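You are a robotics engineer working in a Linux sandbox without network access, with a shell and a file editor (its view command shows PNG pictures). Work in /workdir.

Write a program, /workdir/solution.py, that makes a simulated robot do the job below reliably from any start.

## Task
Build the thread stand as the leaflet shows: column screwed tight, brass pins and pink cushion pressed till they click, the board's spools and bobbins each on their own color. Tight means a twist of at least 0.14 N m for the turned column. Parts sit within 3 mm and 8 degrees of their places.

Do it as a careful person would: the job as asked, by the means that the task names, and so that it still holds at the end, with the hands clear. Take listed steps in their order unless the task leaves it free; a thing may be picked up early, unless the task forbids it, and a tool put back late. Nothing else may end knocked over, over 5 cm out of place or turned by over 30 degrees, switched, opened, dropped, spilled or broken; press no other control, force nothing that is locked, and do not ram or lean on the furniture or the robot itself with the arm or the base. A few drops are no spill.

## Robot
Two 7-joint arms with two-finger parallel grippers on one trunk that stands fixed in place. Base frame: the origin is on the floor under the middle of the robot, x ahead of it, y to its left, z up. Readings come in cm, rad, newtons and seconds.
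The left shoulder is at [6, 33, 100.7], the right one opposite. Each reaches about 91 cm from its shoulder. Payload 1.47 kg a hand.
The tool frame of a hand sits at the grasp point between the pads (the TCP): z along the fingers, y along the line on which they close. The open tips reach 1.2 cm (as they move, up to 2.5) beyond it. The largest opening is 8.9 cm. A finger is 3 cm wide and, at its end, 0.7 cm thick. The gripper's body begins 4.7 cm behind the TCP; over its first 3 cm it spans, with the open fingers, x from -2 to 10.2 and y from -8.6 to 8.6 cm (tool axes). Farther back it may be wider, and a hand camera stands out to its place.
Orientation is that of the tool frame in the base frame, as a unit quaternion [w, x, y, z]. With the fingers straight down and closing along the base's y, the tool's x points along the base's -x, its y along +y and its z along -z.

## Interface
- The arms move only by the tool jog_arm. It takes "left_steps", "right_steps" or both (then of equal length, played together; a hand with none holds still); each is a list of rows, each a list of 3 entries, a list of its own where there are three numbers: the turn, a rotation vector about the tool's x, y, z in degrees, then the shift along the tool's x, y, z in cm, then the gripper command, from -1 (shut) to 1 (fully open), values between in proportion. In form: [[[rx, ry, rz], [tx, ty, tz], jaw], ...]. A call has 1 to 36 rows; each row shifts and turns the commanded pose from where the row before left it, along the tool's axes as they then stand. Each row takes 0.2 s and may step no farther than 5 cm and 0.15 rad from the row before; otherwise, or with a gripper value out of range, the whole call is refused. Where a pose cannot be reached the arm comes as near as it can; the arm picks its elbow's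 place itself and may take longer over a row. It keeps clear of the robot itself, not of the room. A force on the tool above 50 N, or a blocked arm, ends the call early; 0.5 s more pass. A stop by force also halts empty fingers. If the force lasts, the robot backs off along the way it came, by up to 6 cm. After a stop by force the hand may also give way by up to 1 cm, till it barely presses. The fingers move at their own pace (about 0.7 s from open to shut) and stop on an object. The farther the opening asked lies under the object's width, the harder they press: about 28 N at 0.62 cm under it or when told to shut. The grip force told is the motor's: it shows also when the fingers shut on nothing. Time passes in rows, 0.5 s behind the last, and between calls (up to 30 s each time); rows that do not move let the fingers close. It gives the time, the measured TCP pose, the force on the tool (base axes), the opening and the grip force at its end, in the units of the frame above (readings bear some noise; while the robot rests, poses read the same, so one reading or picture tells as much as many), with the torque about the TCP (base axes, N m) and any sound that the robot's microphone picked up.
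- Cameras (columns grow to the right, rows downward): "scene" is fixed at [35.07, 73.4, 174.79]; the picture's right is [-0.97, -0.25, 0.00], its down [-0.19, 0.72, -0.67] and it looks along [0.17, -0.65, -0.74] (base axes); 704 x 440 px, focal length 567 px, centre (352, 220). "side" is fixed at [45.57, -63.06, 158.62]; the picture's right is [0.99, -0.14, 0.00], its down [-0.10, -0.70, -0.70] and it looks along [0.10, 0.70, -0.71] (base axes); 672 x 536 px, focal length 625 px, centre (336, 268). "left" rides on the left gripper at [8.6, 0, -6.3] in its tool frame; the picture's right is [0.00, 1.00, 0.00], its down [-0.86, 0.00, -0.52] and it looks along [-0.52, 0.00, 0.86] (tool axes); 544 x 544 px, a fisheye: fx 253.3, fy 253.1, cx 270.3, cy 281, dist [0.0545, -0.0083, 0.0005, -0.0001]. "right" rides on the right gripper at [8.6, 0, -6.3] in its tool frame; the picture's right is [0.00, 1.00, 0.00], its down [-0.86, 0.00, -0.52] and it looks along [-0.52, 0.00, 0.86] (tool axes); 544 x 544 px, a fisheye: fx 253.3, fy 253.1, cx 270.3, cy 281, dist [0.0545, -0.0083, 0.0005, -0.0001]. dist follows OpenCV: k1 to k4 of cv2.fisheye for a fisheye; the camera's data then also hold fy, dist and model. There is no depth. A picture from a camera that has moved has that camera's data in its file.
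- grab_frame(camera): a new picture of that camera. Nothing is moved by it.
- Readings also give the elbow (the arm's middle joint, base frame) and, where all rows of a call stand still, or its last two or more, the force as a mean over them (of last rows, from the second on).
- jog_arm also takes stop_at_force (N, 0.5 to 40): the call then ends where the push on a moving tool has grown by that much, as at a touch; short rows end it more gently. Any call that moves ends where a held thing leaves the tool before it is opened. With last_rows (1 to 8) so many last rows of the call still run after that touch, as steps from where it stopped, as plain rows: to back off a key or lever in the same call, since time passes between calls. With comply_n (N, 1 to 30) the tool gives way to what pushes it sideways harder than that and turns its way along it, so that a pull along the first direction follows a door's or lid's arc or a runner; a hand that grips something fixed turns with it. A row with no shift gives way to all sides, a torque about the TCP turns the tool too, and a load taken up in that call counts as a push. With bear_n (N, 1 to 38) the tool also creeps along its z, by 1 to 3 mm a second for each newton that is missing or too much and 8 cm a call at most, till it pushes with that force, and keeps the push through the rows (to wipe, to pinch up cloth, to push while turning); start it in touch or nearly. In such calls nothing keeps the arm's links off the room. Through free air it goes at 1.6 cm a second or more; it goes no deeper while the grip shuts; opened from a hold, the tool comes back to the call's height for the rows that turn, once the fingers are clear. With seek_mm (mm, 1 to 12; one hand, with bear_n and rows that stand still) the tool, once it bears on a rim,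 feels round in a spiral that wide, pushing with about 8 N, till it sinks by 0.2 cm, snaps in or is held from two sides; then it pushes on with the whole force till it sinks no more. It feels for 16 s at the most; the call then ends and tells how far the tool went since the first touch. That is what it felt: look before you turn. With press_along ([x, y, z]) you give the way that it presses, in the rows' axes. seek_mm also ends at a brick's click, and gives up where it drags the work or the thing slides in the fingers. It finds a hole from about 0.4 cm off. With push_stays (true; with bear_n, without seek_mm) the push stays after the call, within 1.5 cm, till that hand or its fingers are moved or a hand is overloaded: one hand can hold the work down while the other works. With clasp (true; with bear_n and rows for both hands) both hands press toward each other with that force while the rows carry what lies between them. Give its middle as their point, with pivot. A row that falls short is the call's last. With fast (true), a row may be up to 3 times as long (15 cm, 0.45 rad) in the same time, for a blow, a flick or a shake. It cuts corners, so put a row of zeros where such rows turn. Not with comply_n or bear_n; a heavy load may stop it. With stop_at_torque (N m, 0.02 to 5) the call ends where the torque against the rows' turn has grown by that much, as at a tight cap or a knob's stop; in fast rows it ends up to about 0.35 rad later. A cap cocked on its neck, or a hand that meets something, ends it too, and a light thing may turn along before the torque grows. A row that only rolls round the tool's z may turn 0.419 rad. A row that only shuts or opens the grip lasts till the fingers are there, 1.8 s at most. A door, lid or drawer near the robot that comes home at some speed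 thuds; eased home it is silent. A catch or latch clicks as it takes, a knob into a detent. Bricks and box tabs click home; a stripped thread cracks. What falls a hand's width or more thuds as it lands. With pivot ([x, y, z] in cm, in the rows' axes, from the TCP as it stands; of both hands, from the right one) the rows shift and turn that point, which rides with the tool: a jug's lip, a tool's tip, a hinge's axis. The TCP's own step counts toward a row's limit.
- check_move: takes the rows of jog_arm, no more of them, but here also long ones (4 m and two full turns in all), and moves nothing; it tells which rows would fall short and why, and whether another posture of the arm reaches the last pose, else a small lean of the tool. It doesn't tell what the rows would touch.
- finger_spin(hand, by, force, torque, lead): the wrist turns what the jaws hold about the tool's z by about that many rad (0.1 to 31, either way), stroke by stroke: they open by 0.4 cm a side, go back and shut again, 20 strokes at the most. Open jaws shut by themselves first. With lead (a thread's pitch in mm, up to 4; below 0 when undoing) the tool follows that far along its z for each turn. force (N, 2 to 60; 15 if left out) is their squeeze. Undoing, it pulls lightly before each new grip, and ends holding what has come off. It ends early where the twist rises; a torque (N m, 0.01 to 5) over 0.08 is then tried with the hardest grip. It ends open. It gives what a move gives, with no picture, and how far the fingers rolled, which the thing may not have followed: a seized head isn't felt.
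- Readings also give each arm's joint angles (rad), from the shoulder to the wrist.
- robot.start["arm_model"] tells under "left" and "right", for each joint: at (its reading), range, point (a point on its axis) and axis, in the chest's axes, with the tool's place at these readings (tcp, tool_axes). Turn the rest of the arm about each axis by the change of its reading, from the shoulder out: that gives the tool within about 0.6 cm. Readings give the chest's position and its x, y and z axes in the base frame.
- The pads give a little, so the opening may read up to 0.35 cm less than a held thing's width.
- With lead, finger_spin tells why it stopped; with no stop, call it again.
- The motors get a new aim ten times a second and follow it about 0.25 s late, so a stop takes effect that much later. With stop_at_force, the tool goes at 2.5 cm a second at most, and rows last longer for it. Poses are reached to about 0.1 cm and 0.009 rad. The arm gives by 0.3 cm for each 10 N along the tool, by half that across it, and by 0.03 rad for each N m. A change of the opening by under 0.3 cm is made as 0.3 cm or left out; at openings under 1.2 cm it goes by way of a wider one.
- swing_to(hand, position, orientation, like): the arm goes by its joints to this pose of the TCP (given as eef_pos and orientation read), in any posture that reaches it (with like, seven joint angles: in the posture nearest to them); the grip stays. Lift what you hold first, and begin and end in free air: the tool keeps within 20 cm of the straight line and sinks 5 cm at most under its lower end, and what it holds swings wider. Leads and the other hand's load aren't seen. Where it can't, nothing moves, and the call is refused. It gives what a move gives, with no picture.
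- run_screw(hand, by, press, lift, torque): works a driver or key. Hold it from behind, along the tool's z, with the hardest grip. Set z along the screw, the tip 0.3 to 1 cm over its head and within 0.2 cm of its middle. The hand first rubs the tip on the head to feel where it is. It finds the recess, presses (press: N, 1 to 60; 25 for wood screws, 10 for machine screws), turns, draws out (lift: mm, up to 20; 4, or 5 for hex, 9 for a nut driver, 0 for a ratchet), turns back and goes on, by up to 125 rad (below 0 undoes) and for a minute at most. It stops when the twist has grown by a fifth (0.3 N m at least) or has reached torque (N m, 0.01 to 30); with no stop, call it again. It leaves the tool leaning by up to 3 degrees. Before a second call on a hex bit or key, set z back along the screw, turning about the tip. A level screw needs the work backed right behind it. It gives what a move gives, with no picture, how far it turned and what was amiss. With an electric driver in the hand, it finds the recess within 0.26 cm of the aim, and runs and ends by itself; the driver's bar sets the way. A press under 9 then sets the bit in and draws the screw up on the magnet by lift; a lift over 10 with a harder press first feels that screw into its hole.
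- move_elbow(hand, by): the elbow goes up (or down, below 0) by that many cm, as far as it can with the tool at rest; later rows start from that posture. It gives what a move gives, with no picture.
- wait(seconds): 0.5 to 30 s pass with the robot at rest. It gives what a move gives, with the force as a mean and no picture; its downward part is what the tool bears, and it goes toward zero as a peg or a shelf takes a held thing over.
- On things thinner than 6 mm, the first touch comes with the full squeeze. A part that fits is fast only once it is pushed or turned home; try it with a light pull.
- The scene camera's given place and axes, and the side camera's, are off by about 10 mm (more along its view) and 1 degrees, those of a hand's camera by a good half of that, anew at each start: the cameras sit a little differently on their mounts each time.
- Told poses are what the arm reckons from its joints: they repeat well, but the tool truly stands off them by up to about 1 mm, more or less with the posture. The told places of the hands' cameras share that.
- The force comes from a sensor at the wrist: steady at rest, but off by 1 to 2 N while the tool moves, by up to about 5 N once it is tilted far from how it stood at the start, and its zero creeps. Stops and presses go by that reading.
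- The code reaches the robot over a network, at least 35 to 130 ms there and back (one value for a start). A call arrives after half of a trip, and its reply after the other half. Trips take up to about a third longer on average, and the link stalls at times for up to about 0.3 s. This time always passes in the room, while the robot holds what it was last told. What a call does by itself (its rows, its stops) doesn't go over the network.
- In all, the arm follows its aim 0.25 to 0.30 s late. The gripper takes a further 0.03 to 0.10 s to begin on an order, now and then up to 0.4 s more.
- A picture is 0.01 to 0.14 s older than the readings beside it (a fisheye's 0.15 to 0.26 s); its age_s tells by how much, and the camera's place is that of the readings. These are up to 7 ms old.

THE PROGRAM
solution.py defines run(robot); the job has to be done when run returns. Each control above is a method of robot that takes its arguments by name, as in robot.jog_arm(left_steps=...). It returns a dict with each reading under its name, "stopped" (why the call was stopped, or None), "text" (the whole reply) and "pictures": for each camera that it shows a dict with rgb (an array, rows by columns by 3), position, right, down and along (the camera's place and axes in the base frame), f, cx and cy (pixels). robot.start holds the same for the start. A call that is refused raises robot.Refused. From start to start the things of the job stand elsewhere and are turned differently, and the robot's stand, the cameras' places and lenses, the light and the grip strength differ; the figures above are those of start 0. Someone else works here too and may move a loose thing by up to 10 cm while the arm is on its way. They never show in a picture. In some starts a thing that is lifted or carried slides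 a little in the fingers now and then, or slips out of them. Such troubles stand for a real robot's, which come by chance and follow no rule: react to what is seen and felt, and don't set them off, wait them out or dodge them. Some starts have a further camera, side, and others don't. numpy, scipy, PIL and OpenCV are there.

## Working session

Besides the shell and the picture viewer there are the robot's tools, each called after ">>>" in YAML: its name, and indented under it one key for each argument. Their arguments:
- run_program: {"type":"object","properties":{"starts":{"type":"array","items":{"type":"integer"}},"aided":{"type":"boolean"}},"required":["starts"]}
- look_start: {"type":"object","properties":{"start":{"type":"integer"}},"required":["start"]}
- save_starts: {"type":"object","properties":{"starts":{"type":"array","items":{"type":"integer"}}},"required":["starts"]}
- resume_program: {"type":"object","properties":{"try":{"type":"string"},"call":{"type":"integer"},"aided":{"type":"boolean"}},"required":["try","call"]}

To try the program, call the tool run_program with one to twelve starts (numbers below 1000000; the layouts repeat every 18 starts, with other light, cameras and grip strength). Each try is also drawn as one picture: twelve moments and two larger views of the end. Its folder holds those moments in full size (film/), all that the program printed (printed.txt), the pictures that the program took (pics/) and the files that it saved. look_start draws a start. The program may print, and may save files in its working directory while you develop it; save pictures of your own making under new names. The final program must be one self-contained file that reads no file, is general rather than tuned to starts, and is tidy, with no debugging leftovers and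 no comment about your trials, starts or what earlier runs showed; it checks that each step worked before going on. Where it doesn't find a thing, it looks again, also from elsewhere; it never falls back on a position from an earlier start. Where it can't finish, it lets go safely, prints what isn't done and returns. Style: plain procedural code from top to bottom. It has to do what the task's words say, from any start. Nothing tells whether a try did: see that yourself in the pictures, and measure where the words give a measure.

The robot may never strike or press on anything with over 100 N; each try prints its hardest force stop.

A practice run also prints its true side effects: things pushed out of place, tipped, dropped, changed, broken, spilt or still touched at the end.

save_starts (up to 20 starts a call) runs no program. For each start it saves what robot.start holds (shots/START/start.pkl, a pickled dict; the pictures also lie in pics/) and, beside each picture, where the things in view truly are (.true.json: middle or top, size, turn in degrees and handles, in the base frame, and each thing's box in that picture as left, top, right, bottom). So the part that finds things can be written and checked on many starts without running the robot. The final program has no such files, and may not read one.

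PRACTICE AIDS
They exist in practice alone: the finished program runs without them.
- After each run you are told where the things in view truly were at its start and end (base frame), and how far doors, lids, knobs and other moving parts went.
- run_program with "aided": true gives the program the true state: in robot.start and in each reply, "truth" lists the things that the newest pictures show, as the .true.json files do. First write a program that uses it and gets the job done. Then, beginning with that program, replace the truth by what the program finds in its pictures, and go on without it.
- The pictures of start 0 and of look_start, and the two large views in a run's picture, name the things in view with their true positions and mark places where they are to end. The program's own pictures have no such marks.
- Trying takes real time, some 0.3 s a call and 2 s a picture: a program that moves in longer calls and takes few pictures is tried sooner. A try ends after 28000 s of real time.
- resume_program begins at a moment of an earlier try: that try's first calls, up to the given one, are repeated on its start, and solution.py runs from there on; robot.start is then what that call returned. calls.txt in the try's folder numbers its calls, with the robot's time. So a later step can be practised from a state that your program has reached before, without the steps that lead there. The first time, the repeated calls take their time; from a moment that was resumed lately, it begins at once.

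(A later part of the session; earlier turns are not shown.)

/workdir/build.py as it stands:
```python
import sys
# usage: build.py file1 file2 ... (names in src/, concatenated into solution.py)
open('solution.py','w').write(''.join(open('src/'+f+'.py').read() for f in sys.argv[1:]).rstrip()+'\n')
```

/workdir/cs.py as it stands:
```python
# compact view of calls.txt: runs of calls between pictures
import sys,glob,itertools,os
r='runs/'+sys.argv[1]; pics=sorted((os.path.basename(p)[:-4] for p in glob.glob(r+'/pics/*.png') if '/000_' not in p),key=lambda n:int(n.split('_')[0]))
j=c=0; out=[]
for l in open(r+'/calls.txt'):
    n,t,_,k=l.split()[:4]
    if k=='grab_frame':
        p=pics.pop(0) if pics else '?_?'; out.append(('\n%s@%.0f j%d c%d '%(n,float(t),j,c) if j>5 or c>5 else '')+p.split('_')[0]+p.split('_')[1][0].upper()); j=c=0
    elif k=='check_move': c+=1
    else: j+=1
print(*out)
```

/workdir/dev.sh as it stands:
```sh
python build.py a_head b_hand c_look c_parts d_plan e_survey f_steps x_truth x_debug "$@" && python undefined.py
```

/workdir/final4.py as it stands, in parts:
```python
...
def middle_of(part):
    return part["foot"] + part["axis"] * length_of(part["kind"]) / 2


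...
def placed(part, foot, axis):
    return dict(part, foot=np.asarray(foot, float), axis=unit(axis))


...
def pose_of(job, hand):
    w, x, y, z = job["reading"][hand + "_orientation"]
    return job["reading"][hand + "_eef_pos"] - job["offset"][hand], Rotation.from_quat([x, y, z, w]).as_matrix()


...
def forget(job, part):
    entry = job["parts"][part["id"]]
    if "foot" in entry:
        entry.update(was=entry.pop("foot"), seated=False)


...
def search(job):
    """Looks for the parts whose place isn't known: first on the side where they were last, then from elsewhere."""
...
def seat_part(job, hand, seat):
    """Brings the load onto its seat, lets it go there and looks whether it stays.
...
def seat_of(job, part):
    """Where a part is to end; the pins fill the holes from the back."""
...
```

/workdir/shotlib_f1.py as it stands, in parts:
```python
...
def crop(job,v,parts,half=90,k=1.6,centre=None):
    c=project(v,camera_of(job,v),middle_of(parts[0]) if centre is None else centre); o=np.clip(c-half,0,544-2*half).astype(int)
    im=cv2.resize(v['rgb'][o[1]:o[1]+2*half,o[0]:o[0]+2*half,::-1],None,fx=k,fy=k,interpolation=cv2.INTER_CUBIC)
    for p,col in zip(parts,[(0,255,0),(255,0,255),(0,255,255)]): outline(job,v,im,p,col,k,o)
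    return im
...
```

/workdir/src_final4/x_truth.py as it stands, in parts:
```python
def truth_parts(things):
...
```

```bash
cd /workdir && cp final4.py solution.py; grep -n "seat_part\|tap aim\|longer\|< press\|on seat\|snap" runs/043_start151/log.txt | cut -c1-150 | tail -n 60
```

```text
31:  93  169.8   > seat_part  right {}
38:  98  184.6     tap aim [0.   0.   3.85] end [-0.03 -0.09  0.45] F [-0.11 -0.32 -0.16] free 
46: 104  191.7    on seat column 1 False true-est [0.03 0.   0.3 ] tilt 0
50: 116  218.1    on seat column 3 True true-est [0.03 0.   0.3 ] tilt 0
51: 116  218.1   < seat_part = None
72: 186  373.0   > seat_part  left {}
73: 190  386.7    tap aim [0.9  0.   3.73] end [0.98 0.02 1.21] F [0.05 0.13 0.67]  
74: 190  386.7    longer 0.007654188873047474
77: 192  390.2     tap aim [0.  0.  1.5] end [ 0.04 -0.02  0.85] F [ 0.3 -0.2  0.2]  
84: 198  398.7       . press [63.16  8.02 94.88] F [0.7 0.5 7.9] T [ 0.15 -0.06  0.  ] w 0.48 26.4 snap 
87: 200  403.1    < press = 95.77
90: 203  407.8   < seat_part = None
95: 212  425.8   > seat_part  right {}
96: 216  439.6    tap aim [0.9 0.  3.7] end [0.94 0.02 1.2 ] F [ 0.42 -0.2   0.42]  
97: 216  439.6    longer -0.0019054946721439592
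100: 218  443.0     tap aim [0.  0.  1.5] end [0.03 0.02 0.84] F [-0.1  0.3  0.3]  
108: 225  453.3       . press [63.03 -0.21 94.84] F [ 1.1 -0.1  8.6] T [ 0.01 -0.01  0.01] w 0.48 26.5 snap 
112: 228  459.0    < press = 95.72
115: 231  463.6   < seat_part = None
120: 238  475.5   > seat_part  right {}
121: 243  493.6    tap aim [0.9  0.   3.61] end [ 0.91 -0.05  1.21] F [ 0.22 -0.04  0.63]  
122: 243  493.6    longer 0.007966397664318947
125: 245  497.3     tap aim [0.  0.  1.5] end [0.01 0.03 0.86] F [0.3 0.3 0.1]  
132: 251  505.8       . press [54.96  8.16 94.85] F [ 0.3 -0.6  7.7] T [-0.04  0.06  0.01] w 0.48 25.8 snap 
135: 253  510.4    < press = 95.71
138: 256  515.1   < seat_part = None
143: 263  526.8   > seat_part  right {}
144: 267  538.2    tap aim [0.9  0.   3.63] end [ 0.84 -0.01  1.2 ] F [0.17 0.09 0.93]  
145: 267  538.2    longer -0.0006724902481352046
148: 269  541.5     tap aim [0.  0.  1.5] end [ 0.03 -0.06  0.85] F [ 0.3  0.3 -0.2]  
155: 275  550.0       . press [54.91  0.   94.84] F [0.3 0.5 8.5] T [0.07 0.05 0.02] w 0.48 26.3 snap 
158: 277  554.5    < press = 95.72
161: 280  559.1   < seat_part = None
```

```bash
cd /workdir && cat > probe151.py <<'E'
import numpy as np
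from scipy.spatial.transform import Rotation
def run(robot):
    np.set_printoptions(precision=2, suppress=True)
    s=robot.start
    print(s.get('stopped'), s.get('right_eef_pos'), s.get('right_force'), s.get('right_width'))
    r=robot.wait(seconds=0.5)
    q=r['right_orientation']; F=Rotation.from_quat([*q[1:],q[0]]).as_matrix(); p=np.array(r['right_eef_pos'])
    print(p,'z',F[:,2],'x',F[:,0],r['right_force'],r['right_width'])
    for cam in ('right','scene'):
        g=robot.grab_frame(camera=cam)
        for t in g['truth']:
            if 'pin' in str(t.get('name')) and cam=='right': print({k:v for k,v in t.items() if k!='box'}, (np.array(t['middle'])-p)@F if 'middle' in t else '')
E
cp probe151.py solution.py
```

```text
(no output)
```

>>> resume_program:
  try: "042_start151"
  call: 267
  aided: true

```text
start 151: the program ran to its end; ended at 539 s after 3 calls; force stops 0; side effects: thread pin is still touched; picture: runs/044_start151/film.png
truly, at the start (base frame, cm): green wooden spool middle [60.9, 21.1, 88.9], turned 76.0 degrees; green plastic bobbin middle [51.3, 20.4, 87.5], turned -31.0 degrees; red wooden spool middle [55.0, 36.7, 88.9], turned -2.0 degrees; red plastic bobbin middle [49.3, 12.8, 87.5], turned 140.0 degrees; blue wooden spool middle [72.9, 37.5, 88.0], turned 97.0 degrees; blue plastic bobbin middle [59.5, 29.3, 87.5], turned -163.0 degrees; yellow wooden spool middle [46.5, 30.2, 87.5], turned -93.0 degrees; yellow plastic bobbin middle [64.4, 15.4, 87.5], turned 101.0 degrees; cushion collar middle [60.6, -17.4, 87.7], turned -162.0 degrees; turned column middle [46.9, -1.8, 87.7], turned 104.0 degrees; brass pin middle [53.2, -8.5, 90.7], turned -90.0 degrees; brass pin middle [53.2, -13.3,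 90.7], turned -90.0 degrees; brass pin middle [53.2, -18.1, 90.7], turned -90.0 degrees; brass pin middle [53.2, -22.9, 90.7], turned -90.0 degrees; pink cushion top middle [51.9, -30.2, 88.6], turned 102.0 degrees; thread stand base middle [59.0, 4.0, 88.5], turned -90.0 degrees
truly, at the end (base frame, cm): green wooden spool middle [60.9, 21.1, 88.9], turned 76.0 degrees; green plastic bobbin middle [51.3, 20.4, 87.5], turned -31.0 degrees; red wooden spool middle [55.0, 36.7, 88.9], turned -2.0 degrees; red plastic bobbin middle [49.3, 12.8, 87.5], turned 140.0 degrees; blue wooden spool middle [72.9, 37.5, 88.0], turned 97.0 degrees; blue plastic bobbin middle [59.5, 29.3, 87.5], turned -163.0 degrees; yellow wooden spool middle [46.5, 30.2, 87.5], turned -93.0 degrees; yellow plastic bobbin middle [64.4, 15.4, 87.5], turned 101.0 degrees; cushion collar middle [60.6, -17.4, 87.7], turned -162.0 degrees; turned column middle [59.0, 4.0, 94.0], turned 36.0 degrees; brass pin middle [63.2, 8.0, 91.5], turned -45.0 degrees; brass pin middle [54.9, -0.2, 93.3], turned -96.0 degrees; brass pin middle [63.0, -0.2, 91.5], turned -105.0 degrees; brass pin middle [55.0, 8.2, 91.5], turned -105.0 degrees; pink cushion top middle [51.9, -30.2, 88.6], turned 102.0 degrees; thread stand base middle [59.0, 4.0, 88.5], turned -91.0 degrees
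None [54.88, -0.02, 98.62] [0.4, -0.3, -0.1] 0.48
[54.88 -0.03 98.63] z [-0.  0. -1.] x [0.79 0.61 0.  ] [0.5, -0.2, -0.1] 0.48
{'name': 'brass pin', 'centre': [63.2, 8.0, 91.5], 'size': [0.5, 0.5, 7.6], 'yaw': -45.0, 'tilt': 0, 'foot_top_z': [87.7, 95.3]} 
{'name': 'brass pin', 'centre': [54.9, -0.2, 93.3], 'size': [0.5, 0.5, 7.6], 'yaw': -96.0, 'tilt': 9, 'foot_top_z': [89.5, 97.1]} 
{'name': 'brass pin', 'centre': [63.0, -0.2, 91.5], 'size': [0.5, 0.5, 7.6], 'yaw': -105.0, 'tilt': 0, 'foot_top_z': [87.7, 95.3]} 
{'name': 'brass pin', 'centre': [55.0, 8.2, 91.5], 'size': [0.5, 0.5, 7.6], 'yaw': -105.0, 'tilt': 0, 'foot_top_z': [87.7, 95.3]} 
{'name': 'pink cushion top', 'centre': [51.9, -30.2, 88.6], 'size': [4.7, 4.7, 4.1], 'yaw': 102.0, 'tilt': 22, 'foot_top_z': [85.7, 91.6]}
```

```bash
cd /workdir && cp final4.py solution.py; ls -d runs/04[3-9]*; ls runs/044*/pics
```

```text
runs/043_start151
runs/044_start151
311_right.json
311_right.png
312_scene.json
312_scene.png
```

```bash
cd /workdir && cat > resume.txt <<'E'
043_start151 262
def _tp(job,tag):
    r=job['robot'].grab_frame(camera='right'); p,F=pose_of(job,'right')
    t=min([t for t in truth_parts(r['truth']) if t['kind']=='pin'],key=lambda t:np.linalg.norm(middle_of(t)[:2]-p[:2]))
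    raw=min([t for t in r['truth'] if t['name']=='brass pin'],key=lambda t:np.linalg.norm(np.array(t['centre'][:2])-p[:2]))
    log('TRUE',tag,raw['centre'],'tilt',raw['tilt'],raw['foot_top_z'],'in hand',(np.array(raw['centre'])-p)@F)
globals()['_tp']=_tp
globals()['_sh']=shift
def shift(job,*a,**k):
    r=_sh(job,*a,**k); keep=job['reading']; _tp(job,_J['stack'][-1] if _J['stack'] else ''); job['reading']=keep; return r
globals()['shift']=shift
pin=[p for p in job['parts'] if p['kind']=='pin' and not p['done']][0]
job['load']['right']=dict(placed(pin,(0,0,7.3),(0,0,-1)),width=0.5); forget(job,pin); job['jaw']['right']=-1.0
seat_part(job,'right',seat_of(job,pin)); _tp(job,'end')
E
bash dev.sh x_resume
```

```text
(no output)
```

>>> resume_program:
  try: "042_start151"
  call: 267
  aided: true

```text
start 151: the program ran to its end; ended at 575 s after 32 calls; force stops 0; side effects: none; picture: runs/045_start151/film.png
truly, at the start (base frame, cm): green wooden spool middle [60.9, 21.1, 88.9], turned 76.0 degrees; green plastic bobbin middle [51.3, 20.4, 87.5], turned -31.0 degrees; red wooden spool middle [55.0, 36.7, 88.9], turned -2.0 degrees; red plastic bobbin middle [49.3, 12.8, 87.5], turned 140.0 degrees; blue wooden spool middle [72.9, 37.5, 88.0], turned 97.0 degrees; blue plastic bobbin middle [59.5, 29.3, 87.5], turned -163.0 degrees; yellow wooden spool middle [46.5, 30.2, 87.5], turned -93.0 degrees; yellow plastic bobbin middle [64.4, 15.4, 87.5], turned 101.0 degrees; cushion collar middle [60.6, -17.4, 87.7], turned -162.0 degrees; turned column middle [46.9, -1.8, 87.7], turned 104.0 degrees; brass pin middle [53.2, -8.5, 90.7], turned -90.0 degrees; brass pin middle [53.2, -13.3, 90.7], turned -90.0 degrees; brass pin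 middle [53.2, -18.1, 90.7], turned -90.0 degrees; brass pin middle [53.2, -22.9, 90.7], turned -90.0 degrees; pink cushion top middle [51.9, -30.2, 88.6], turned 102.0 degrees; thread stand base middle [59.0, 4.0, 88.5], turned -90.0 degrees
truly, at the end (base frame, cm): green wooden spool middle [60.9, 21.1, 88.9], turned 76.0 degrees; green plastic bobbin middle [51.3, 20.4, 87.5], turned -31.0 degrees; red wooden spool middle [55.0, 36.7, 88.9], turned -2.0 degrees; red plastic bobbin middle [49.3, 12.8, 87.5], turned 140.0 degrees; blue wooden spool middle [72.9, 37.5, 88.0], turned 97.0 degrees; blue plastic bobbin middle [59.5, 29.3, 87.5], turned -163.0 degrees; yellow wooden spool middle [46.5, 30.2, 87.5], turned -93.0 degrees; yellow plastic bobbin middle [64.4, 15.4, 87.5], turned 101.0 degrees; cushion collar middle [60.6, -17.4, 87.7], turned -162.0 degrees; turned column middle [59.0, 4.0, 94.0], turned 36.0 degrees; brass pin middle [63.2, 8.0, 91.5], turned -45.0 degrees; brass pin middle [54.8, 0.0, 91.5], turned -83.0 degrees; brass pin middle [63.0, -0.2, 91.5], turned -105.0 degrees; brass pin middle [55.0, 8.2, 91.5], turned -105.0 degrees; pink cushion top middle [51.9, -30.2, 88.6], turned 102.0 degrees
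Not done: cushion, yellow spool, red spool, green spool, blue spool, yellow bobbin, red bobbin, green bobbin, blue bobbin, collar, pin.
```

```bash
cd /workdir && cp final4.py solution.py; cut -c13-170 runs/045_start151/log.txt | sed 's/  */ /g' | head -n 90
```

```text
 > seat_part right {}
 TRUE tap [55.7, 0.0, 92.7] tilt 0 [88.9, 96.5] in hand [0.03 0.02 3.37]
 TRUE tap [55.7, 0.0, 92.7] tilt 0 [88.9, 96.5] in hand [0.03 0.03 3.37]
 tap aim [0.9 0. 3.72] end [0.89 0.03 1.07] F [0.09 0.3 0.74] again3
 longer -0.127634677855184
 > feel_in right [54.77 -0.02 94.87] {}
 lean 0 x [0.79 0.61 0. ]
 TRUE tap [54.8, 0.0, 92.4] tilt 0 [88.6, 96.2] in hand [-0.04 -0.02 3.34]
 tap aim [0. 0. 1.5] end [0.08 0.01 0.87] F [0.1 0.2 0.1] again1
 < feel_in = True
 > press right 15 1.47 [ 0.61 -0.1 -0.14]
 . press [54.92 0.02 95.69] F [-0.1 -0.7 3.8] T [-0.02 0.11 0.02] w 0.48 26.0 
 TRUE press [54.9, 0.0, 92.3] tilt 0 [88.5, 96.1] in hand [-0. 0.03 3.39]
 . press [54.87 -0.03 95.47] F [-0.7 -1. 5.6] T [-0.05 0.12 0.02] w 0.48 26.2 
 TRUE press [54.8, 0.0, 92.1] tilt 0 [88.3, 95.9] in hand [-0.01 -0.05 3.37]
 . press [54.91 0.02 95.37] F [-0.4 -0.9 8.7] T [-0.03 0.12 0.03] w 0.48 26.3 
 TRUE press [54.9, 0.0, 92.0] tilt 1 [88.2, 95.8] in hand [-0.01 0.03 3.37]
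 . press [54.93 0.07 95.28] F [ 0.5 -0.9 10.7] T [-0.02 0.07 0.02] w 0.48 26.5 
 TRUE press [54.9, 0.0, 91.9] tilt 2 [88.1, 95.7] in hand [-0.07 0.05 3.38]
 . press [54.92 0.05 94.87] F [1.5 0.5 8.4] T [0.02 0.01 0.01] w 0.48 26.0 snap 
 TRUE press [54.9, 0.0, 91.5] tilt 1 [87.7, 95.3] in hand [-0.05 0.05 3.37]
 . press [54.93 0.06 94.87] F [1.3 0.6 4.7] T [ 0.03 -0.01 0.01] w 0.48 26.1 
 TRUE press [54.9, 0.0, 91.5] tilt 1 [87.7, 95.3] in hand [-0.05 0.05 3.37]
 . press [54.9 0.03 94.87] F [2.1 1.3 2.6] T [ 0.05 -0.05 0.02] w 0.48 26.4 
 TRUE press [54.9, 0.0, 91.5] tilt 1 [87.7, 95.3] in hand [-0.01 0.05 3.37]
 < press = 95.74
 > let_go right
 < let_go = pin [-4.1 -3.95 2.6 ] [-0. -0.01 1. ]
 < seat_part = None
 TRUE end [54.8, 0.0, 91.5] tilt 0 [87.7, 95.3] in hand [ 0.09 -0.02 7.71]
 end; real 102 s
```

```bash
cd /workdir && cat > probe151.py <<'E'
import numpy as np
def run(robot):
    s=robot.start
    print(s.get('right_eef_pos'), s.get('right_force'), s.get('right_width'), [(t['centre'],t['tilt']) for t in s.get('truth',[]) if t['name']=='brass pin'])
    for i in range(3):
        g=robot.grab_frame(camera='right')
        print([(t['centre'],t['tilt']) for t in g['truth'] if t['name']=='brass pin'])
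        r=robot.wait(seconds=0.5); print(r['time'],r['right_eef_pos'],r['right_width'],r['right_gripper_force'])
E
cp probe151.py solution.py
```

```text
(no output)
```

>>> resume_program:
  try: "042_start151"
  call: 267
  aided: true

```text
start 151: the program ran to its end; ended at 541 s after 6 calls; force stops 0; side effects: thread pin is still touched; picture: runs/046_start151/film.png
truly, at the start (base frame, cm): green wooden spool middle [60.9, 21.1, 88.9], turned 76.0 degrees; green plastic bobbin middle [51.3, 20.4, 87.5], turned -31.0 degrees; red wooden spool middle [55.0, 36.7, 88.9], turned -2.0 degrees; red plastic bobbin middle [49.3, 12.8, 87.5], turned 140.0 degrees; blue wooden spool middle [72.9, 37.5, 88.0], turned 97.0 degrees; blue plastic bobbin middle [59.5, 29.3, 87.5], turned -163.0 degrees; yellow wooden spool middle [46.5, 30.2, 87.5], turned -93.0 degrees; yellow plastic bobbin middle [64.4, 15.4, 87.5], turned 101.0 degrees; cushion collar middle [60.6, -17.4, 87.7], turned -162.0 degrees; turned column middle [46.9, -1.8, 87.7], turned 104.0 degrees; brass pin middle [53.2, -8.5, 90.7], turned -90.0 degrees; brass pin middle [53.2, -13.3, 90.7], turned -90.0 degrees; brass pin middle [53.2, -18.1, 90.7], turned -90.0 degrees; brass pin middle [53.2, -22.9, 90.7], turned -90.0 degrees; pink cushion top middle [51.9, -30.2, 88.6], turned 102.0 degrees; thread stand base middle [59.0, 4.0, 88.5], turned -90.0 degrees
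truly, at the end (base frame, cm): green wooden spool middle [60.9, 21.1, 88.9], turned 76.0 degrees; green plastic bobbin middle [51.3, 20.4, 87.5], turned -31.0 degrees; red wooden spool middle [55.0, 36.7, 88.9], turned -2.0 degrees; red plastic bobbin middle [49.3, 12.8, 87.5], turned 140.0 degrees; blue wooden spool middle [72.9, 37.5, 88.0], turned 97.0 degrees; blue plastic bobbin middle [59.5, 29.3, 87.5], turned -163.0 degrees; yellow wooden spool middle [46.5, 30.2, 87.5], turned -93.0 degrees; yellow plastic bobbin middle [64.4, 15.4, 87.5], turned 101.0 degrees; cushion collar middle [60.6, -17.4, 87.7], turned -162.0 degrees; turned column middle [59.0, 4.0, 94.0], turned 36.0 degrees; brass pin middle [63.2, 8.0, 91.5], turned -45.0 degrees; brass pin middle [54.8, 0.0, 95.2], turned -83.0 degrees; brass pin middle [63.0, -0.2, 91.5], turned -105.0 degrees; brass pin middle [55.0, 8.2, 91.5], turned -105.0 degrees; pink cushion top middle [51.9, -30.2, 88.6], turned 102.0 degrees; thread stand base middle [59.0, 4.0, 88.5], turned -91.0 degrees
[54.86, -0.01, 98.59] [0.5, -0.3, 0.0] 0.48 [([63.2, 8.0, 91.5], 0), ([54.8, 0.0, 95.2], 0), ([63.0, -0.2, 91.5], 0), ([54.9, 8.2, 91.5], 0)]
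[([63.2, 8.0, 91.5], 0), ([54.8, 0.0, 95.2], 0), ([63.0, -0.2, 91.5], 0), ([54.9, 8.2, 91.5], 0)]
538.9 [54.86, -0.02, 98.61] 0.48 26.0
[([63.2, 8.0, 91.5], 0), ([54.8, 0.0, 95.2], 0), ([63.0, -0.2, 91.5], 0), ([54.9, 8.2, 91.5], 0)]
540.2 [54.86, -0.02, 98.6] 0.48 26.0
[([63.2, 8.0, 91.5], 0), ([54.8, 0.0, 95.2], 0), ([63.0, -0.2, 91.5], 0), ([55.0, 8.2, 91.5], 0)]
541.4 [54.86, -0.02, 98.6] 0.48 26.4
```

>>> resume_program:
  try: "042_start151"
  call: 269
  aided: true

```text
start 151: the program ran to its end; ended at 547 s after 6 calls; force stops 0; side effects: thread pin is still touched; picture: runs/047_start151/film.png
truly, at the start (base frame, cm): green wooden spool middle [60.9, 21.1, 88.9], turned 76.0 degrees; green plastic bobbin middle [51.3, 20.4, 87.5], turned -31.0 degrees; red wooden spool middle [55.0, 36.7, 88.9], turned -2.0 degrees; red plastic bobbin middle [49.3, 12.8, 87.5], turned 140.0 degrees; blue wooden spool middle [72.9, 37.5, 88.0], turned 97.0 degrees; blue plastic bobbin middle [59.5, 29.3, 87.5], turned -163.0 degrees; yellow wooden spool middle [46.5, 30.2, 87.5], turned -93.0 degrees; yellow plastic bobbin middle [64.4, 15.4, 87.5], turned 101.0 degrees; cushion collar middle [60.6, -17.4, 87.7], turned -162.0 degrees; turned column middle [46.9, -1.8, 87.7], turned 104.0 degrees; brass pin middle [53.2, -8.5, 90.7], turned -90.0 degrees; brass pin middle [53.2, -13.3, 90.7], turned -90.0 degrees; brass pin middle [53.2, -18.1, 90.7], turned -90.0 degrees; brass pin middle [53.2, -22.9, 90.7], turned -90.0 degrees; pink cushion top middle [51.9, -30.2, 88.6], turned 102.0 degrees; thread stand base middle [59.0, 4.0, 88.5], turned -90.0 degrees
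truly, at the end (base frame, cm): green wooden spool middle [60.9, 21.1, 88.9], turned 76.0 degrees; green plastic bobbin middle [51.3, 20.4, 87.5], turned -31.0 degrees; red wooden spool middle [55.0, 36.7, 88.9], turned -2.0 degrees; red plastic bobbin middle [49.3, 12.8, 87.5], turned 140.0 degrees; blue wooden spool middle [72.9, 37.5, 88.0], turned 97.0 degrees; blue plastic bobbin middle [59.5, 29.3, 87.5], turned -163.0 degrees; yellow wooden spool middle [46.5, 30.2, 87.5], turned -93.0 degrees; yellow plastic bobbin middle [64.4, 15.4, 87.5], turned 101.0 degrees; cushion collar middle [60.6, -17.4, 87.7], turned -162.0 degrees; turned column middle [59.0, 4.0, 94.0], turned 36.0 degrees; brass pin middle [63.2, 8.0, 91.5], turned -45.0 degrees; brass pin middle [55.7, 0.0, 92.7], turned -83.0 degrees; brass pin middle [63.0, -0.2, 91.5], turned -105.0 degrees; brass pin middle [55.0, 8.2, 91.5], turned -105.0 degrees; pink cushion top middle [51.9, -30.2, 88.6], turned 102.0 degrees; thread stand base middle [59.0, 4.0, 88.5], turned -91.0 degrees
[55.72, 0.05, 96.09] [0.6, 0.2, 0.5] 0.48 [([63.2, 8.0, 91.5], 0), ([55.7, 0.0, 92.7], 1), ([63.0, -0.2, 91.5], 0), ([55.0, 8.2, 91.5], 0)]
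[([63.2, 8.0, 91.5], 0), ([55.7, 0.0, 92.7], 1), ([63.0, -0.2, 91.5], 0), ([55.0, 8.2, 91.5], 0)]
544.6 [55.71, 0.05, 96.09] 0.48 26.4
[([63.2, 8.0, 91.5], 0), ([55.7, 0.0, 92.7], 1), ([63.0, -0.2, 91.5], 0), ([55.0, 8.2, 91.5], 0)]
545.8 [55.71, 0.05, 96.09] 0.48 26.2
[([63.2, 8.0, 91.5], 0), ([55.7, 0.0, 92.7], 1), ([63.0, -0.2, 91.5], 0), ([55.0, 8.2, 91.5], 0)]
547.0 [55.71, 0.05, 96.09] 0.48 26.4
```

```bash
cd /workdir && cp final4.py solution.py
```

```text
(no output)
```

```bash
cd /workdir && python - <<'E'
import glob,re
n=0
for f in sorted(glob.glob('runs/*/log.txt')):
    run=f.split('/')[1]
    L=open(f).read().split('\n')
    for i,l in enumerate(L):
        m=re.search(r'longer (-?[\d.]+)',l)
        if not m: continue
        n+=1
        end=next((k for k in range(i,len(L)) if '< seat_part' in L[k]),len(L))
        seg=L[i:end]; taps=sum('tap aim' in x for x in seg)
        pk=next((L[k] for k in range(i,0,-1) if '> pick' in L[k]),'')
        sa=next((L[k] for k in range(i,0,-1) if 'seen_again pin' in L[k]),'')
        rack=bool(re.search(r'pin \[ *-5\.[6-9]',sa))
        if (abs(float(m[1]))>0.25 or taps>4) and rack:
            last=[x for x in seg if 'tap aim' in x][-1:] 
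            print(run,'longer %.2f'%float(m[1]),'taps',taps,'snap' if any('snap' in x for x in seg) else 'NOSNAP',[x.split('on seat')[1][:14] for x in seg if 'on seat' in x],re.sub(' +',' ',last[0][13:70]) if last else '',re.search(r'slant \S+',pk)[0] if pk else '')
print(n)
E
grep -h "SLID" runs/0[23]*/log.txt | sed 's/  */ /g' | cut -c1-170 | head -30; sed -n 1,60p src/x_drop.py
```

```text
020_start10 longer 1.03 taps 4 snap []  tap aim [-0.05 -0.1 1.53] end [-0.12 -0.09 0.84] F  slant 14
023_start2 longer -2.58 taps 1 snap []  tap aim [0. 0. 1.5] end [-0.01 0.04 0.86] F [ 0.5  slant 14
023_start2 longer 4.22 taps 3 snap []  tap aim [-0.05 0.1 1.48] end [-0.05 0.08 0.85] F  slant 14
023_start3 longer 0.08 taps 7 snap []  tap aim [ 0.1 -0.1 1.49] end [ 0.06 -0.09 0.92] F  slant 14
024_start11 longer -3.56 taps 3 snap []  tap aim [-0.1 -0.05 1.4 ] end [-0.07 -0.03 0.84] F  slant 14
024_start6 longer -0.37 taps 27 snap []  tap aim [-0.1 -0.17 1.5 ] end [-0.05 -0.14 0.88] F  slant 14
024_start8 longer -0.01 taps 16 snap []  tap aim [0.02 0.08 1.51] end [-0.01 0.02 0.86] F [ 0 slant 0
024_start8 longer 1.51 taps 1 snap []  tap aim [0. 0. 1.5] end [0.05 0.02 0.89] F [ 0.5 -0. slant 0
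024_start9 longer -0.01 taps 5 snap []  tap aim [-0.05 -0.12 1.5 ] end [-0.01 -0.08 0.86] F  slant 14
028_start114 longer -0.32 taps 7 snap []  tap aim [ 0. -0.15 1.5 ] end [ 0.03 -0.05 0.85] F  slant 14
029_start2 longer -0.01 taps 7 snap []  tap aim [-0.12 0.13 1.52] end [-0.1 0.15 0.89] F  slant 14
029_start3 longer -0.49 taps 1 snap []  tap aim [0. 0. 1.5] end [-0.03 -0.01 0.87] F [0.2 0 slant 0
030_start8 longer 0.00 taps 6 snap []  tap aim [-0.12 0.08 1.52] end [-0.08 0.04 0.85] F  slant 0
038_start21 longer 6.07 taps 1 snap []  tap aim [0. 0. 1.5] end [0.04 0.01 0.89] F [-0.2 0. slant 14
198
 470 854.9 hold [0.32 0. 2.43] [-0.04 0. -1. ] SLID [0.22 0.09 0.2 ] 1.9 true-est [-0.06 -0.09 -0.16] tilt 0
 456 844.7 hold [-1.15 0. 3.5 ] [-0.54 0. -0.84] SLID [ 0.25 0.92 -0.3 ] 2.3 true-est [-0.22 -0.9 0.21] tilt 0
 94 156.3 hold [-4.7 -0. 7.16] [ 0.72 0. -0.69] SLID [ 0.11 0.81 -0.06] 13.7 true-est [-0.03 -0.62 -0.01] tilt 3
 97 159.5 hold [-5.83 0. 6.06] [ 0.84 -0. -0.55] SLID [-0.09 -0.66 -0.14] 10.2 true-est [0.06 0.05 0.27] tilt 11

_DROP=dict(pin=3); _LAST='pin'
_fr2=follow_route
def follow_route(job,hand,position,frame,opening=None):
    load=job['load'][hand]
    if load and _DROP.get(load['kind']) and 'seat_part' in _J['stack'] and not _J.get(load['id']):
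        _J[load['id']]=1
        w=find_route(job,hand,position,frame,width_of(job,hand))
        if w is None: return False
        _DROP[load['kind']]-=1; rng=np.random.default_rng(_N[0]+int(1e4*abs(job['mount'][hand][0])))
        c=spread(w,CARRY_STEPS.get(load["kind"],2.0),0.135); k=1+int(len(c)*rng.uniform(.1,.9))
        rows=rows_through(job,hand,*poses_at(job,hand,c[:k+2])); jaw=(width_of(job,hand)+.8)/4.44-1
        rows[-1][2]=rows[-2][2]=jaw; job['jaw'][hand]=jaw
        jog(job,hand,rows+still_rows(job,hand,2))
        log('PRACTICE DROP',_short(held_part(job,hand)),k,len(c)); job['load'][hand]=None
        return False
    return _fr2(job,hand,position,frame,opening)
_ds=do_step
def do_step(job,kind):
    r=_ds(job,kind)
    if kind==_LAST: print('STEP',kind,r)
    return r and kind!=_LAST
```

```bash
cd /workdir && for r in runs/03[459]_start* runs/042_start*; do n=$(basename $r); [ -f $r/log.txt ] && continue; echo -n "$n: "; python cs.py $n | grep -oE "^[0-9]+@[0-9]+ j[0-9]+" | awk '{v=substr($2,2)+0; if (v>=18) printf "%s ",v}'; grep -h -i "slip" $r/printed.txt | tr '\n' ' '; echo; done
```

```text
034_start16: 
035_start118: 47 30 23 31 26 24 
035_start124: 45 30 23 32 21 
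035_start125: 44 24 20 21 28 The pin has slipped out of the fingers. The pin has slipped out of the fingers. 
035_start126: 23 44 38 21 21 24 
035_start131: 49 21 26 23 26 
035_start134: 47 23 81 26 21 21 29 The red bobbin has slipped out of the fingers. The cushion has slipped out of the fingers. 
039_start136: 54 24 25 29 31 
039_start137: 44 20 24 25 23 
039_start138: 58 25 23 23 23 23 
039_start139: 50 22 40 27 22 
039_start140: 31 90 53 30 24 28 
039_start141: 50 23 20 25 22 The green spool has slipped out of the fingers. 
042_start142: 59 25 21 21 20 
042_start143: 49 23 21 21 26 25 
042_start144: 47 23 20 22 21 
042_start145: 43 23 23 22 21 19 
042_start146: 56 21 23 23 21 24 
042_start147: 54 21 20 22 23 
042_start148: 51 26 23 21 26 23 
042_start149: 48 23 24 22 27 
042_start150: 50 23 20 23 23 
042_start151: 54 22 22 22 55 28 
042_start152: 47 25 20 22 22 
042_start153: 43 28 22 24 25 Traceback (most recent call last):
  File "/workdir/cs.py", line 5, in <module>
    for l in open(r+'/calls.txt'):
             ~~~~^^^^^^^^^^^^^^^^
FileNotFoundError: [Errno 2] No such file or directory: 'runs/034_start16/calls.txt'
grep: runs/034_start16/printed.txt: No such file or directory
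```

```bash
cd /workdir && cmp solution.py final4.py && cmp solution.py runs/042_start142/solution.py && echo same; for s in 143 145 146 147 148; do echo == $s; python cs.py 042_start$s | tail -n +3 | awk 'NF>9'; python cs.py 042_start$s | sed -n 2p | awk '{print "first:",NF-3}'; done
```

```text
same
== 143
347@666 j7 c0 391L 395L 398L 401L 405L 408L 412L 415L 418L 421L 425L 431L 
394@743 j7 c0 440L 445R 450L 453L 456L 459L 462L 468R 475R 
first: 34
== 145
431@826 j7 c0 480L 483L 487L 490L 500R 505L 508L 511L 515L 518L 527L 533L 
first: 16
== 146
first: 31
== 147
481@906 j7 c0 530L 537R 543R 546R 549R 552R 555R 559R 
first: 31
== 148
402@768 j7 c0 447L 452R 455R 459R 462R 465R 468R 472R 479R 
first: 22
```

>>> run_program:
  starts: [154,155,156,157,158,159]

```text
start 154: the program ran to its end; ended at 1087 s after 551 calls; force stops 0; side effects: none; picture: runs/048_start154/film.png
truly, at the start (base frame, cm): green wooden spool middle [71.6, 44.6, 87.5], turned 9.0 degrees; green plastic bobbin middle [70.9, 27.4, 87.5], turned 53.0 degrees; red wooden spool middle [76.1, 34.1, 88.9], turned -113.0 degrees; red plastic bobbin middle [54.3, 29.3, 87.5], turned -5.0 degrees; blue wooden spool middle [70.9, 33.6, 88.9], turned 106.0 degrees; blue plastic bobbin middle [52.8, 38.4, 86.9], turned -82.0 degrees; yellow wooden spool middle [65.5, 25.3, 88.9], turned -12.0 degrees; yellow plastic bobbin middle [60.5, 33.5, 87.5], turned -55.0 degrees; cushion collar middle [66.1, -15.4, 87.7], turned -48.0 degrees; turned column middle [71.9, 20.9, 88.3], turned 5.0 degrees; brass pin middle [58.2, -3.5, 90.7], turned -90.0 degrees; brass pin middle [58.2, -8.3, 90.7], turned -90.0 degrees; brass pin middle [58.2, -13.1, 90.7], turned -90.0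 degrees; brass pin middle [58.2, -17.9, 90.7], turned -90.0 degrees; pink cushion top middle [66.0, -23.5, 88.9], turned -173.0 degrees; thread stand base middle [64.0, 9.0, 88.5], turned -90.0 degrees
truly, at the end (base frame, cm): green wooden spool middle [68.0, 4.8, 90.9], turned -173.0 degrees; green plastic bobbin middle [68.0, 4.8, 93.5], turned 31.0 degrees; red wooden spool middle [59.9, 13.3, 90.9], turned -135.0 degrees; red plastic bobbin middle [60.0, 13.2, 93.5], turned -16.0 degrees; blue wooden spool middle [68.2, 13.1, 90.9], turned 123.0 degrees; blue plastic bobbin middle [68.1, 13.0, 93.5], turned 55.0 degrees; yellow wooden spool middle [59.8, 4.9, 90.9], turned 4.0 degrees; yellow plastic bobbin middle [59.8, 5.0, 93.5], turned -78.0 degrees; cushion collar middle [64.0, 9.0, 98.2], turned -25.0 degrees; turned column middle [64.0, 9.0, 94.0], turned -29.0 degrees; brass pin middle [68.2, 13.0, 91.5], turned -60.0 degrees; brass pin middle [59.8, 5.0, 91.5], turned -83.0 degrees; brass pin middle [60.0, 13.2, 91.5], turned -67.0 degrees; brass pin middle [68.0, 4.8, 91.5], turned -82.0 degrees; pink cushion top middle [64.0, 9.0, 100.0], turned -151.0 degrees
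Twist on the column: 0.21 N m.
The thread stand is built.

start 155: the program ran to its end; ended at 876 s after 469 calls; force stops 0; side effects: none; picture: runs/048_start155/film.png
truly, at the start (base frame, cm): green wooden spool middle [54.8, 40.9, 88.9], turned 70.0 degrees; green plastic bobbin middle [53.1, 35.9, 86.6], turned 18.0 degrees; red wooden spool middle [64.5, 32.6, 88.9], turned -54.0 degrees; red plastic bobbin middle [63.4, 41.2, 87.5], turned 76.0 degrees; blue wooden spool middle [55.0, 25.0, 88.9], turned -46.0 degrees; blue plastic bobbin middle [69.8, 26.5, 87.5], turned -57.0 degrees; yellow wooden spool middle [78.0, 37.5, 88.4], turned -87.0 degrees; yellow plastic bobbin middle [66.9, 21.2, 87.5], turned 5.0 degrees; cushion collar middle [65.7, -16.0, 87.7], turned -139.0 degrees; turned column middle [52.5, -1.9, 87.8], turned -44.0 degrees; brass pin middle [58.2, -3.5, 90.7], turned -90.0 degrees; brass pin middle [58.2, -8.3, 90.7], turned -90.0 degrees; brass pin middle [58.2, -13.1, 90.7], turned -90.0 degrees; brass pin middle [58.2, -17.9, 90.7], turned -90.0 degrees; pink cushion top middle [52.5, -22.5, 88.5], turned 7.0 degrees; thread stand base middle [64.0, 9.0, 88.5], turned -90.0 degrees
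truly, at the end (base frame, cm): green wooden spool middle [68.0, 5.0, 90.9], turned 176.0 degrees; green plastic bobbin middle [68.0, 4.8, 93.5], turned -9.0 degrees; red wooden spool middle [60.1, 13.2, 90.9], turned -76.0 degrees; red plastic bobbin middle [60.0, 13.2, 93.5], turned 52.0 degrees; blue wooden spool middle [68.3, 13.0, 90.9], turned -24.0 degrees; blue plastic bobbin middle [68.1, 13.0, 93.5], turned -79.0 degrees; yellow wooden spool middle [59.9, 5.0, 90.9], turned -112.0 degrees; yellow plastic bobbin middle [59.8, 5.0, 93.5], turned -1.0 degrees; cushion collar middle [64.0, 9.1, 98.2], turned -117.0 degrees; turned column middle [64.0, 9.0, 94.0], turned 65.0 degrees; brass pin middle [68.1, 13.1, 91.5], turned -69.0 degrees; brass pin middle [59.8, 5.0, 91.5], turned -82.0 degrees; brass pin middle [60.0, 13.2, 91.5], turned -68.0 degrees; brass pin middle [68.0, 4.9, 91.5], turned -82.0 degrees; pink cushion top middle [64.0, 9.0, 100.0], turned 34.0 degrees
Twist on the column: 0.21 N m.
The thread stand is built.

start 156: the program ran to its end; ended at 1006 s after 544 calls; force stops 0; side effects: none; picture: runs/048_start156/film.png
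truly, at the start (base frame, cm): green wooden spool middle [65.8, 33.9, 88.4], turned 104.0 degrees; green plastic bobbin middle [50.2, 20.0, 87.5], turned -70.0 degrees; red wooden spool middle [70.0, 26.2, 88.9], turned -41.0 degrees; red plastic bobbin middle [61.8, 8.4, 87.5], turned -48.0 degrees; blue wooden spool middle [49.2, 35.5, 87.5], turned 168.0 degrees; blue plastic bobbin middle [62.2, 20.7, 87.5], turned -48.0 degrees; yellow wooden spool middle [61.4, 14.2, 88.9], turned -81.0 degrees; yellow plastic bobbin middle [66.6, 15.0, 87.5], turned -89.0 degrees; cushion collar middle [48.1, -25.6, 87.4], turned -100.0 degrees; turned column middle [56.4, -29.3, 88.3], turned -7.0 degrees; brass pin middle [53.2, -13.5, 90.7], turned -90.0 degrees; brass pin middle [53.2, -18.3, 90.7], turned -90.0 degrees; brass pin middle [53.2, -23.1, 90.7], turned -90.0 degrees; brass pin middle [53.2, -27.9, 90.7], turned -90.0 degrees; pink cushion top middle [65.6, -26.6, 88.9], turned -66.0 degrees; thread stand base middle [59.0, -1.0, 88.5], turned -90.0 degrees
truly, at the end (base frame, cm): green wooden spool middle [63.0, -5.3, 90.9], turned 33.0 degrees; green plastic bobbin middle [63.0, -5.2, 93.5], turned -28.0 degrees; red wooden spool middle [55.1, 3.2, 90.9], turned -63.0 degrees; red plastic bobbin middle [55.0, 3.2, 93.5], turned -108.0 degrees; blue wooden spool middle [63.2, 3.0, 90.9], turned -87.0 degrees; blue plastic bobbin middle [63.2, 3.0, 93.5], turned -67.0 degrees; yellow wooden spool middle [54.9, -5.0, 90.9], turned -52.0 degrees; yellow plastic bobbin middle [54.9, -5.1, 93.5], turned -82.0 degrees; cushion collar middle [59.0, -0.9, 98.2], turned -83.0 degrees; turned column middle [59.0, -1.0, 94.0], turned 87.0 degrees; brass pin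 middle [63.2, 3.0, 91.5], turned -45.0 degrees; brass pin middle [63.0, -5.1, 91.5], turned -105.0 degrees; brass pin middle [55.0, 3.2, 91.5], turned -104.0 degrees; brass pin middle [54.8, -5.0, 91.5], turned -68.0 degrees; pink cushion top middle [59.0, -1.0, 100.0], turned -36.0 degrees
Twist on the column: 0.20 N m.
The thread stand is built.

start 157: the program ran to its end; ended at 982 s after 516 calls; force stops 0; side effects: none; picture: runs/048_start157/film.png
truly, at the start (base frame, cm): green wooden spool middle [80.0, 28.9, 87.5], turned 73.0 degrees; green plastic bobbin middle [61.2, 16.5, 87.5], turned 49.0 degrees; red wooden spool middle [52.4, 15.3, 88.4], turned -178.0 degrees; red plastic bobbin middle [66.3, 17.3, 87.5], turned 109.0 degrees; blue wooden spool middle [69.2, 34.9, 88.9], turned 89.0 degrees; blue plastic bobbin middle [70.9, 15.4, 87.5], turned -78.0 degrees; yellow wooden spool middle [54.6, 35.8, 88.9], turned -40.0 degrees; yellow plastic bobbin middle [67.1, 30.4, 87.5], turned 80.0 degrees; cushion collar middle [56.3, -28.0, 87.7], turned 77.0 degrees; turned column middle [61.8, -10.4, 88.3], turned -11.0 degrees; brass pin middle [58.2, -8.5, 90.7], turned -90.0 degrees; brass pin middle [58.2, -13.3, 90.7], turned -90.0 degrees; brass pin middle [58.2, -18.1, 90.7], turned -90.0 degrees; brass pin middle [58.2, -22.9, 90.7], turned -90.0 degrees; pink cushion top middle [73.9, -22.7, 88.9], turned -94.0 degrees; thread stand base middle [64.0, 4.0, 88.5], turned -90.0 degrees
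truly, at the end (base frame, cm): green wooden spool middle [68.2, 0.0, 90.9], turned 28.0 degrees; green plastic bobbin middle [68.1, 0.0, 93.5], turned 35.0 degrees; red wooden spool middle [59.9, 8.1, 90.9], turned -179.0 degrees; red plastic bobbin middle [59.9, 8.1, 93.5], turned 102.0 degrees; blue wooden spool middle [68.1, 8.2, 90.9], turned -2.0 degrees; blue plastic bobbin middle [68.0, 8.2, 93.5], turned -46.0 degrees; yellow wooden spool middle [60.0, -0.2, 90.9], turned -23.0 degrees; yellow plastic bobbin middle [59.9, -0.1, 93.5], turned 56.0 degrees; cushion collar middle [64.0, 4.1, 98.2], turned 92.0 degrees; turned column middle [64.0, 4.0, 94.0], turned 144.0 degrees; brass pin middle [59.8, 8.1, 91.5], turned -74.0 degrees; brass pin middle [68.1, 0.0, 91.5], turned -82.0 degrees; brass pin middle [68.0, 8.2, 91.5], turned -112.0 degrees; brass pin middle [59.9, -0.1, 91.5], turned -67.0 degrees; pink cushion top middle [64.0, 4.0, 100.0], turned -71.0 degrees
Twist on the column: 0.20 N m.
The thread stand is built.

start 158: the program ran to its end; ended at 1126 s after 607 calls; force stops 0; side effects: none; picture: runs/048_start158/film.png
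truly, at the start (base frame, cm): green wooden spool middle [70.3, 38.9, 88.4], turned -83.0 degrees; green plastic bobbin middle [71.1, 25.4, 87.5], turned 99.0 degrees; red wooden spool middle [79.8, 35.7, 88.9], turned 111.0 degrees; red plastic bobbin middle [60.4, 18.4, 87.5], turned -152.0 degrees; blue wooden spool middle [69.9, 20.7, 88.9], turned 133.0 degrees; blue plastic bobbin middle [60.1, 38.1, 86.6], turned 152.0 degrees; yellow wooden spool middle [56.1, 10.5, 87.5], turned 89.0 degrees; yellow plastic bobbin middle [62.8, 24.0, 87.5], turned 53.0 degrees; cushion collar middle [58.1, -12.7, 87.4], turned 13.0 degrees; turned column middle [69.8, -6.5, 88.3], turned 84.0 degrees; brass pin middle [63.2, -8.5, 90.7], turned -90.0 degrees; brass pin middle [63.2, -13.3, 90.7], turned -90.0 degrees; brass pin middle [63.2, -18.1, 90.7], turned -90.0 degrees; brass pin middle [63.2, -22.9, 90.7], turned -90.0 degrees; pink cushion top middle [80.0, -26.8, 88.9], turned 151.0 degrees
truly, at the end (base frame, cm): green wooden spool middle [73.0, -0.2, 90.9], turned 170.0 degrees; green plastic bobbin middle [73.1, -0.2, 93.5], turned 62.0 degrees; red wooden spool middle [64.9, 8.3, 90.9], turned 87.0 degrees; red plastic bobbin middle [65.0, 8.2, 93.5], turned -161.0 degrees; blue wooden spool middle [73.1, 8.1, 90.9], turned 67.0 degrees; blue plastic bobbin middle [73.2, 8.1, 93.5], turned -4.0 degrees; yellow wooden spool middle [64.8, -0.2, 90.9], turned 49.0 degrees; yellow plastic bobbin middle [64.9, -0.1, 93.5], turned 30.0 degrees; cushion collar middle [69.0, 4.0, 98.2], turned 115.0 degrees; turned column middle [69.0, 4.0, 94.0], turned -178.0 degrees; brass pin middle [73.2, 8.0, 91.5], turned -120.0 degrees; brass pin middle [65.0, 8.2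, 91.5], turned -82.0 degrees; brass pin middle [73.1, -0.2, 91.5], turned -53.0 degrees; brass pin middle [64.8, -0.1, 91.5], turned -74.0 degrees; pink cushion top middle [69.0, 4.0, 100.0], turned -179.0 degrees
Twist on the column: 0.21 N m.
The thread stand is built.

start 159: the program ran to its end; ended at 891 s after 475 calls; force stops 0; side effects: none; picture: runs/048_start159/film.png
truly, at the start (base frame, cm): green wooden spool middle [52.2, 34.2, 88.9], turned -26.0 degrees; green plastic bobbin middle [51.3, 21.8, 87.5], turned 120.0 degrees; red wooden spool middle [54.7, 41.4, 88.9], turned -154.0 degrees; red plastic bobbin middle [68.0, 39.9, 87.5], turned -54.0 degrees; blue wooden spool middle [66.4, 24.7, 88.9], turned -26.0 degrees; blue plastic bobbin middle [47.4, 12.7, 86.6], turned -11.0 degrees; yellow wooden spool middle [58.5, 32.1, 88.9], turned 172.0 degrees; yellow plastic bobbin middle [72.7, 34.9, 86.6], turned -29.0 degrees; cushion collar middle [65.0, -4.2, 87.7], turned 18.0 degrees; turned column middle [68.5, -27.0, 87.4], turned 88.0 degrees; brass pin middle [53.2, -3.5, 90.7], turned -90.0 degrees; brass pin middle [53.2, -8.3, 90.7], turned -90.0 degrees; brass pin middle [53.2, -13.1, 90.7], turned -90.0 degrees; brass pin middle [53.2, -17.9, 90.7], turned -90.0 degrees; pink cushion top middle [67.3, -17.6, 88.9], turned -166.0 degrees; thread stand base middle [59.0, 9.0, 88.5], turned -90.0 degrees
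truly, at the end (base frame, cm): green wooden spool middle [63.1, 4.8, 90.9], turned -49.0 degrees; green plastic bobbin middle [63.0, 4.8, 93.5], turned 105.0 degrees; red wooden spool middle [55.1, 13.2, 90.9], turned 176.0 degrees; red plastic bobbin middle [55.0, 13.2, 93.5], turned -84.0 degrees; blue wooden spool middle [63.3, 13.1, 90.9], turned -116.0 degrees; blue plastic bobbin middle [63.2, 13.0, 93.5], turned -2.0 degrees; yellow wooden spool middle [54.7, 5.0, 90.9], turned -172.0 degrees; yellow plastic bobbin middle [54.8, 5.0, 93.5], turned -55.0 degrees; cushion collar middle [59.0, 9.0, 98.2], turned 32.0 degrees; turned column middle [59.0, 9.0, 94.0], turned -108.0 degrees; brass pin middle [63.0, 4.8, 91.5], turned -75.0 degrees; brass pin middle [63.2, 13.0, 91.5], turned -45.0 degrees; brass pin middle [55.0, 13.2, 91.6], turned -67.0 degrees; brass pin middle [54.8, 5.0, 91.5], turned -68.0 degrees; pink cushion top middle [59.0, 9.0, 100.0], turned -144.0 degrees
Twist on the column: 0.21 N m.
The thread stand is built.
```

```bash
cd /workdir && for s in 154 156 157 158; do echo == $s; python cs.py 048_start$s | tail -n +3 | awk 'NF>9'; python cs.py 048_start$s | sed -n 2p | awk '{print "first:",NF-3}'; python cs.py 048_start$s | grep -oE "^[0-9]+@[0-9]+ j[0-9]+" | awk '{v=substr($2,2)+0; if (v>=18) printf "%s ",v}'; echo; done; grep -il slip runs/04[28]_*/printed.txt
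python - <<'E'
from PIL import Image, ImageDraw
rows=[('143',['391_left','395_left','398_left','401_left','431_left']),('143',['440_left','445_right','450_left','468_right','475_right']),('145',['480_left','483_left','490_left','500_right','527_left']),('147',['530_left','537_right','543_right','555_right','559_right']),('148',['447_left','452_right','455_right','472_right','479_right'])]
W=320
im=Image.new('RGB',(W*5,280*len(rows)))
for j,(s,ns) in enumerate(rows):
    for i,n in enumerate(ns):
        t=Image.open(f'runs/042_start{s}/pics/{n}.png').convert('RGB').crop((20,20,524,461)).resize((W,280),Image.LANCZOS)
        ImageDraw.Draw(t).text((2,2),s+' '+n,fill=(255,255,0)); im.paste(t,(i*W,j*280))
im.save('v/extra.png')
E
```

```text
== 154
first: 31
45 23 23 23 25 
== 156
409@788 j7 c0 458R 463L 466L 469L 472L 475L 478L 482L 489L 
first: 28
52 24 21 30 24 
== 157
first: 19
42 21 25 25 28 
== 158
first: 34
87 29 26 26 25 
```

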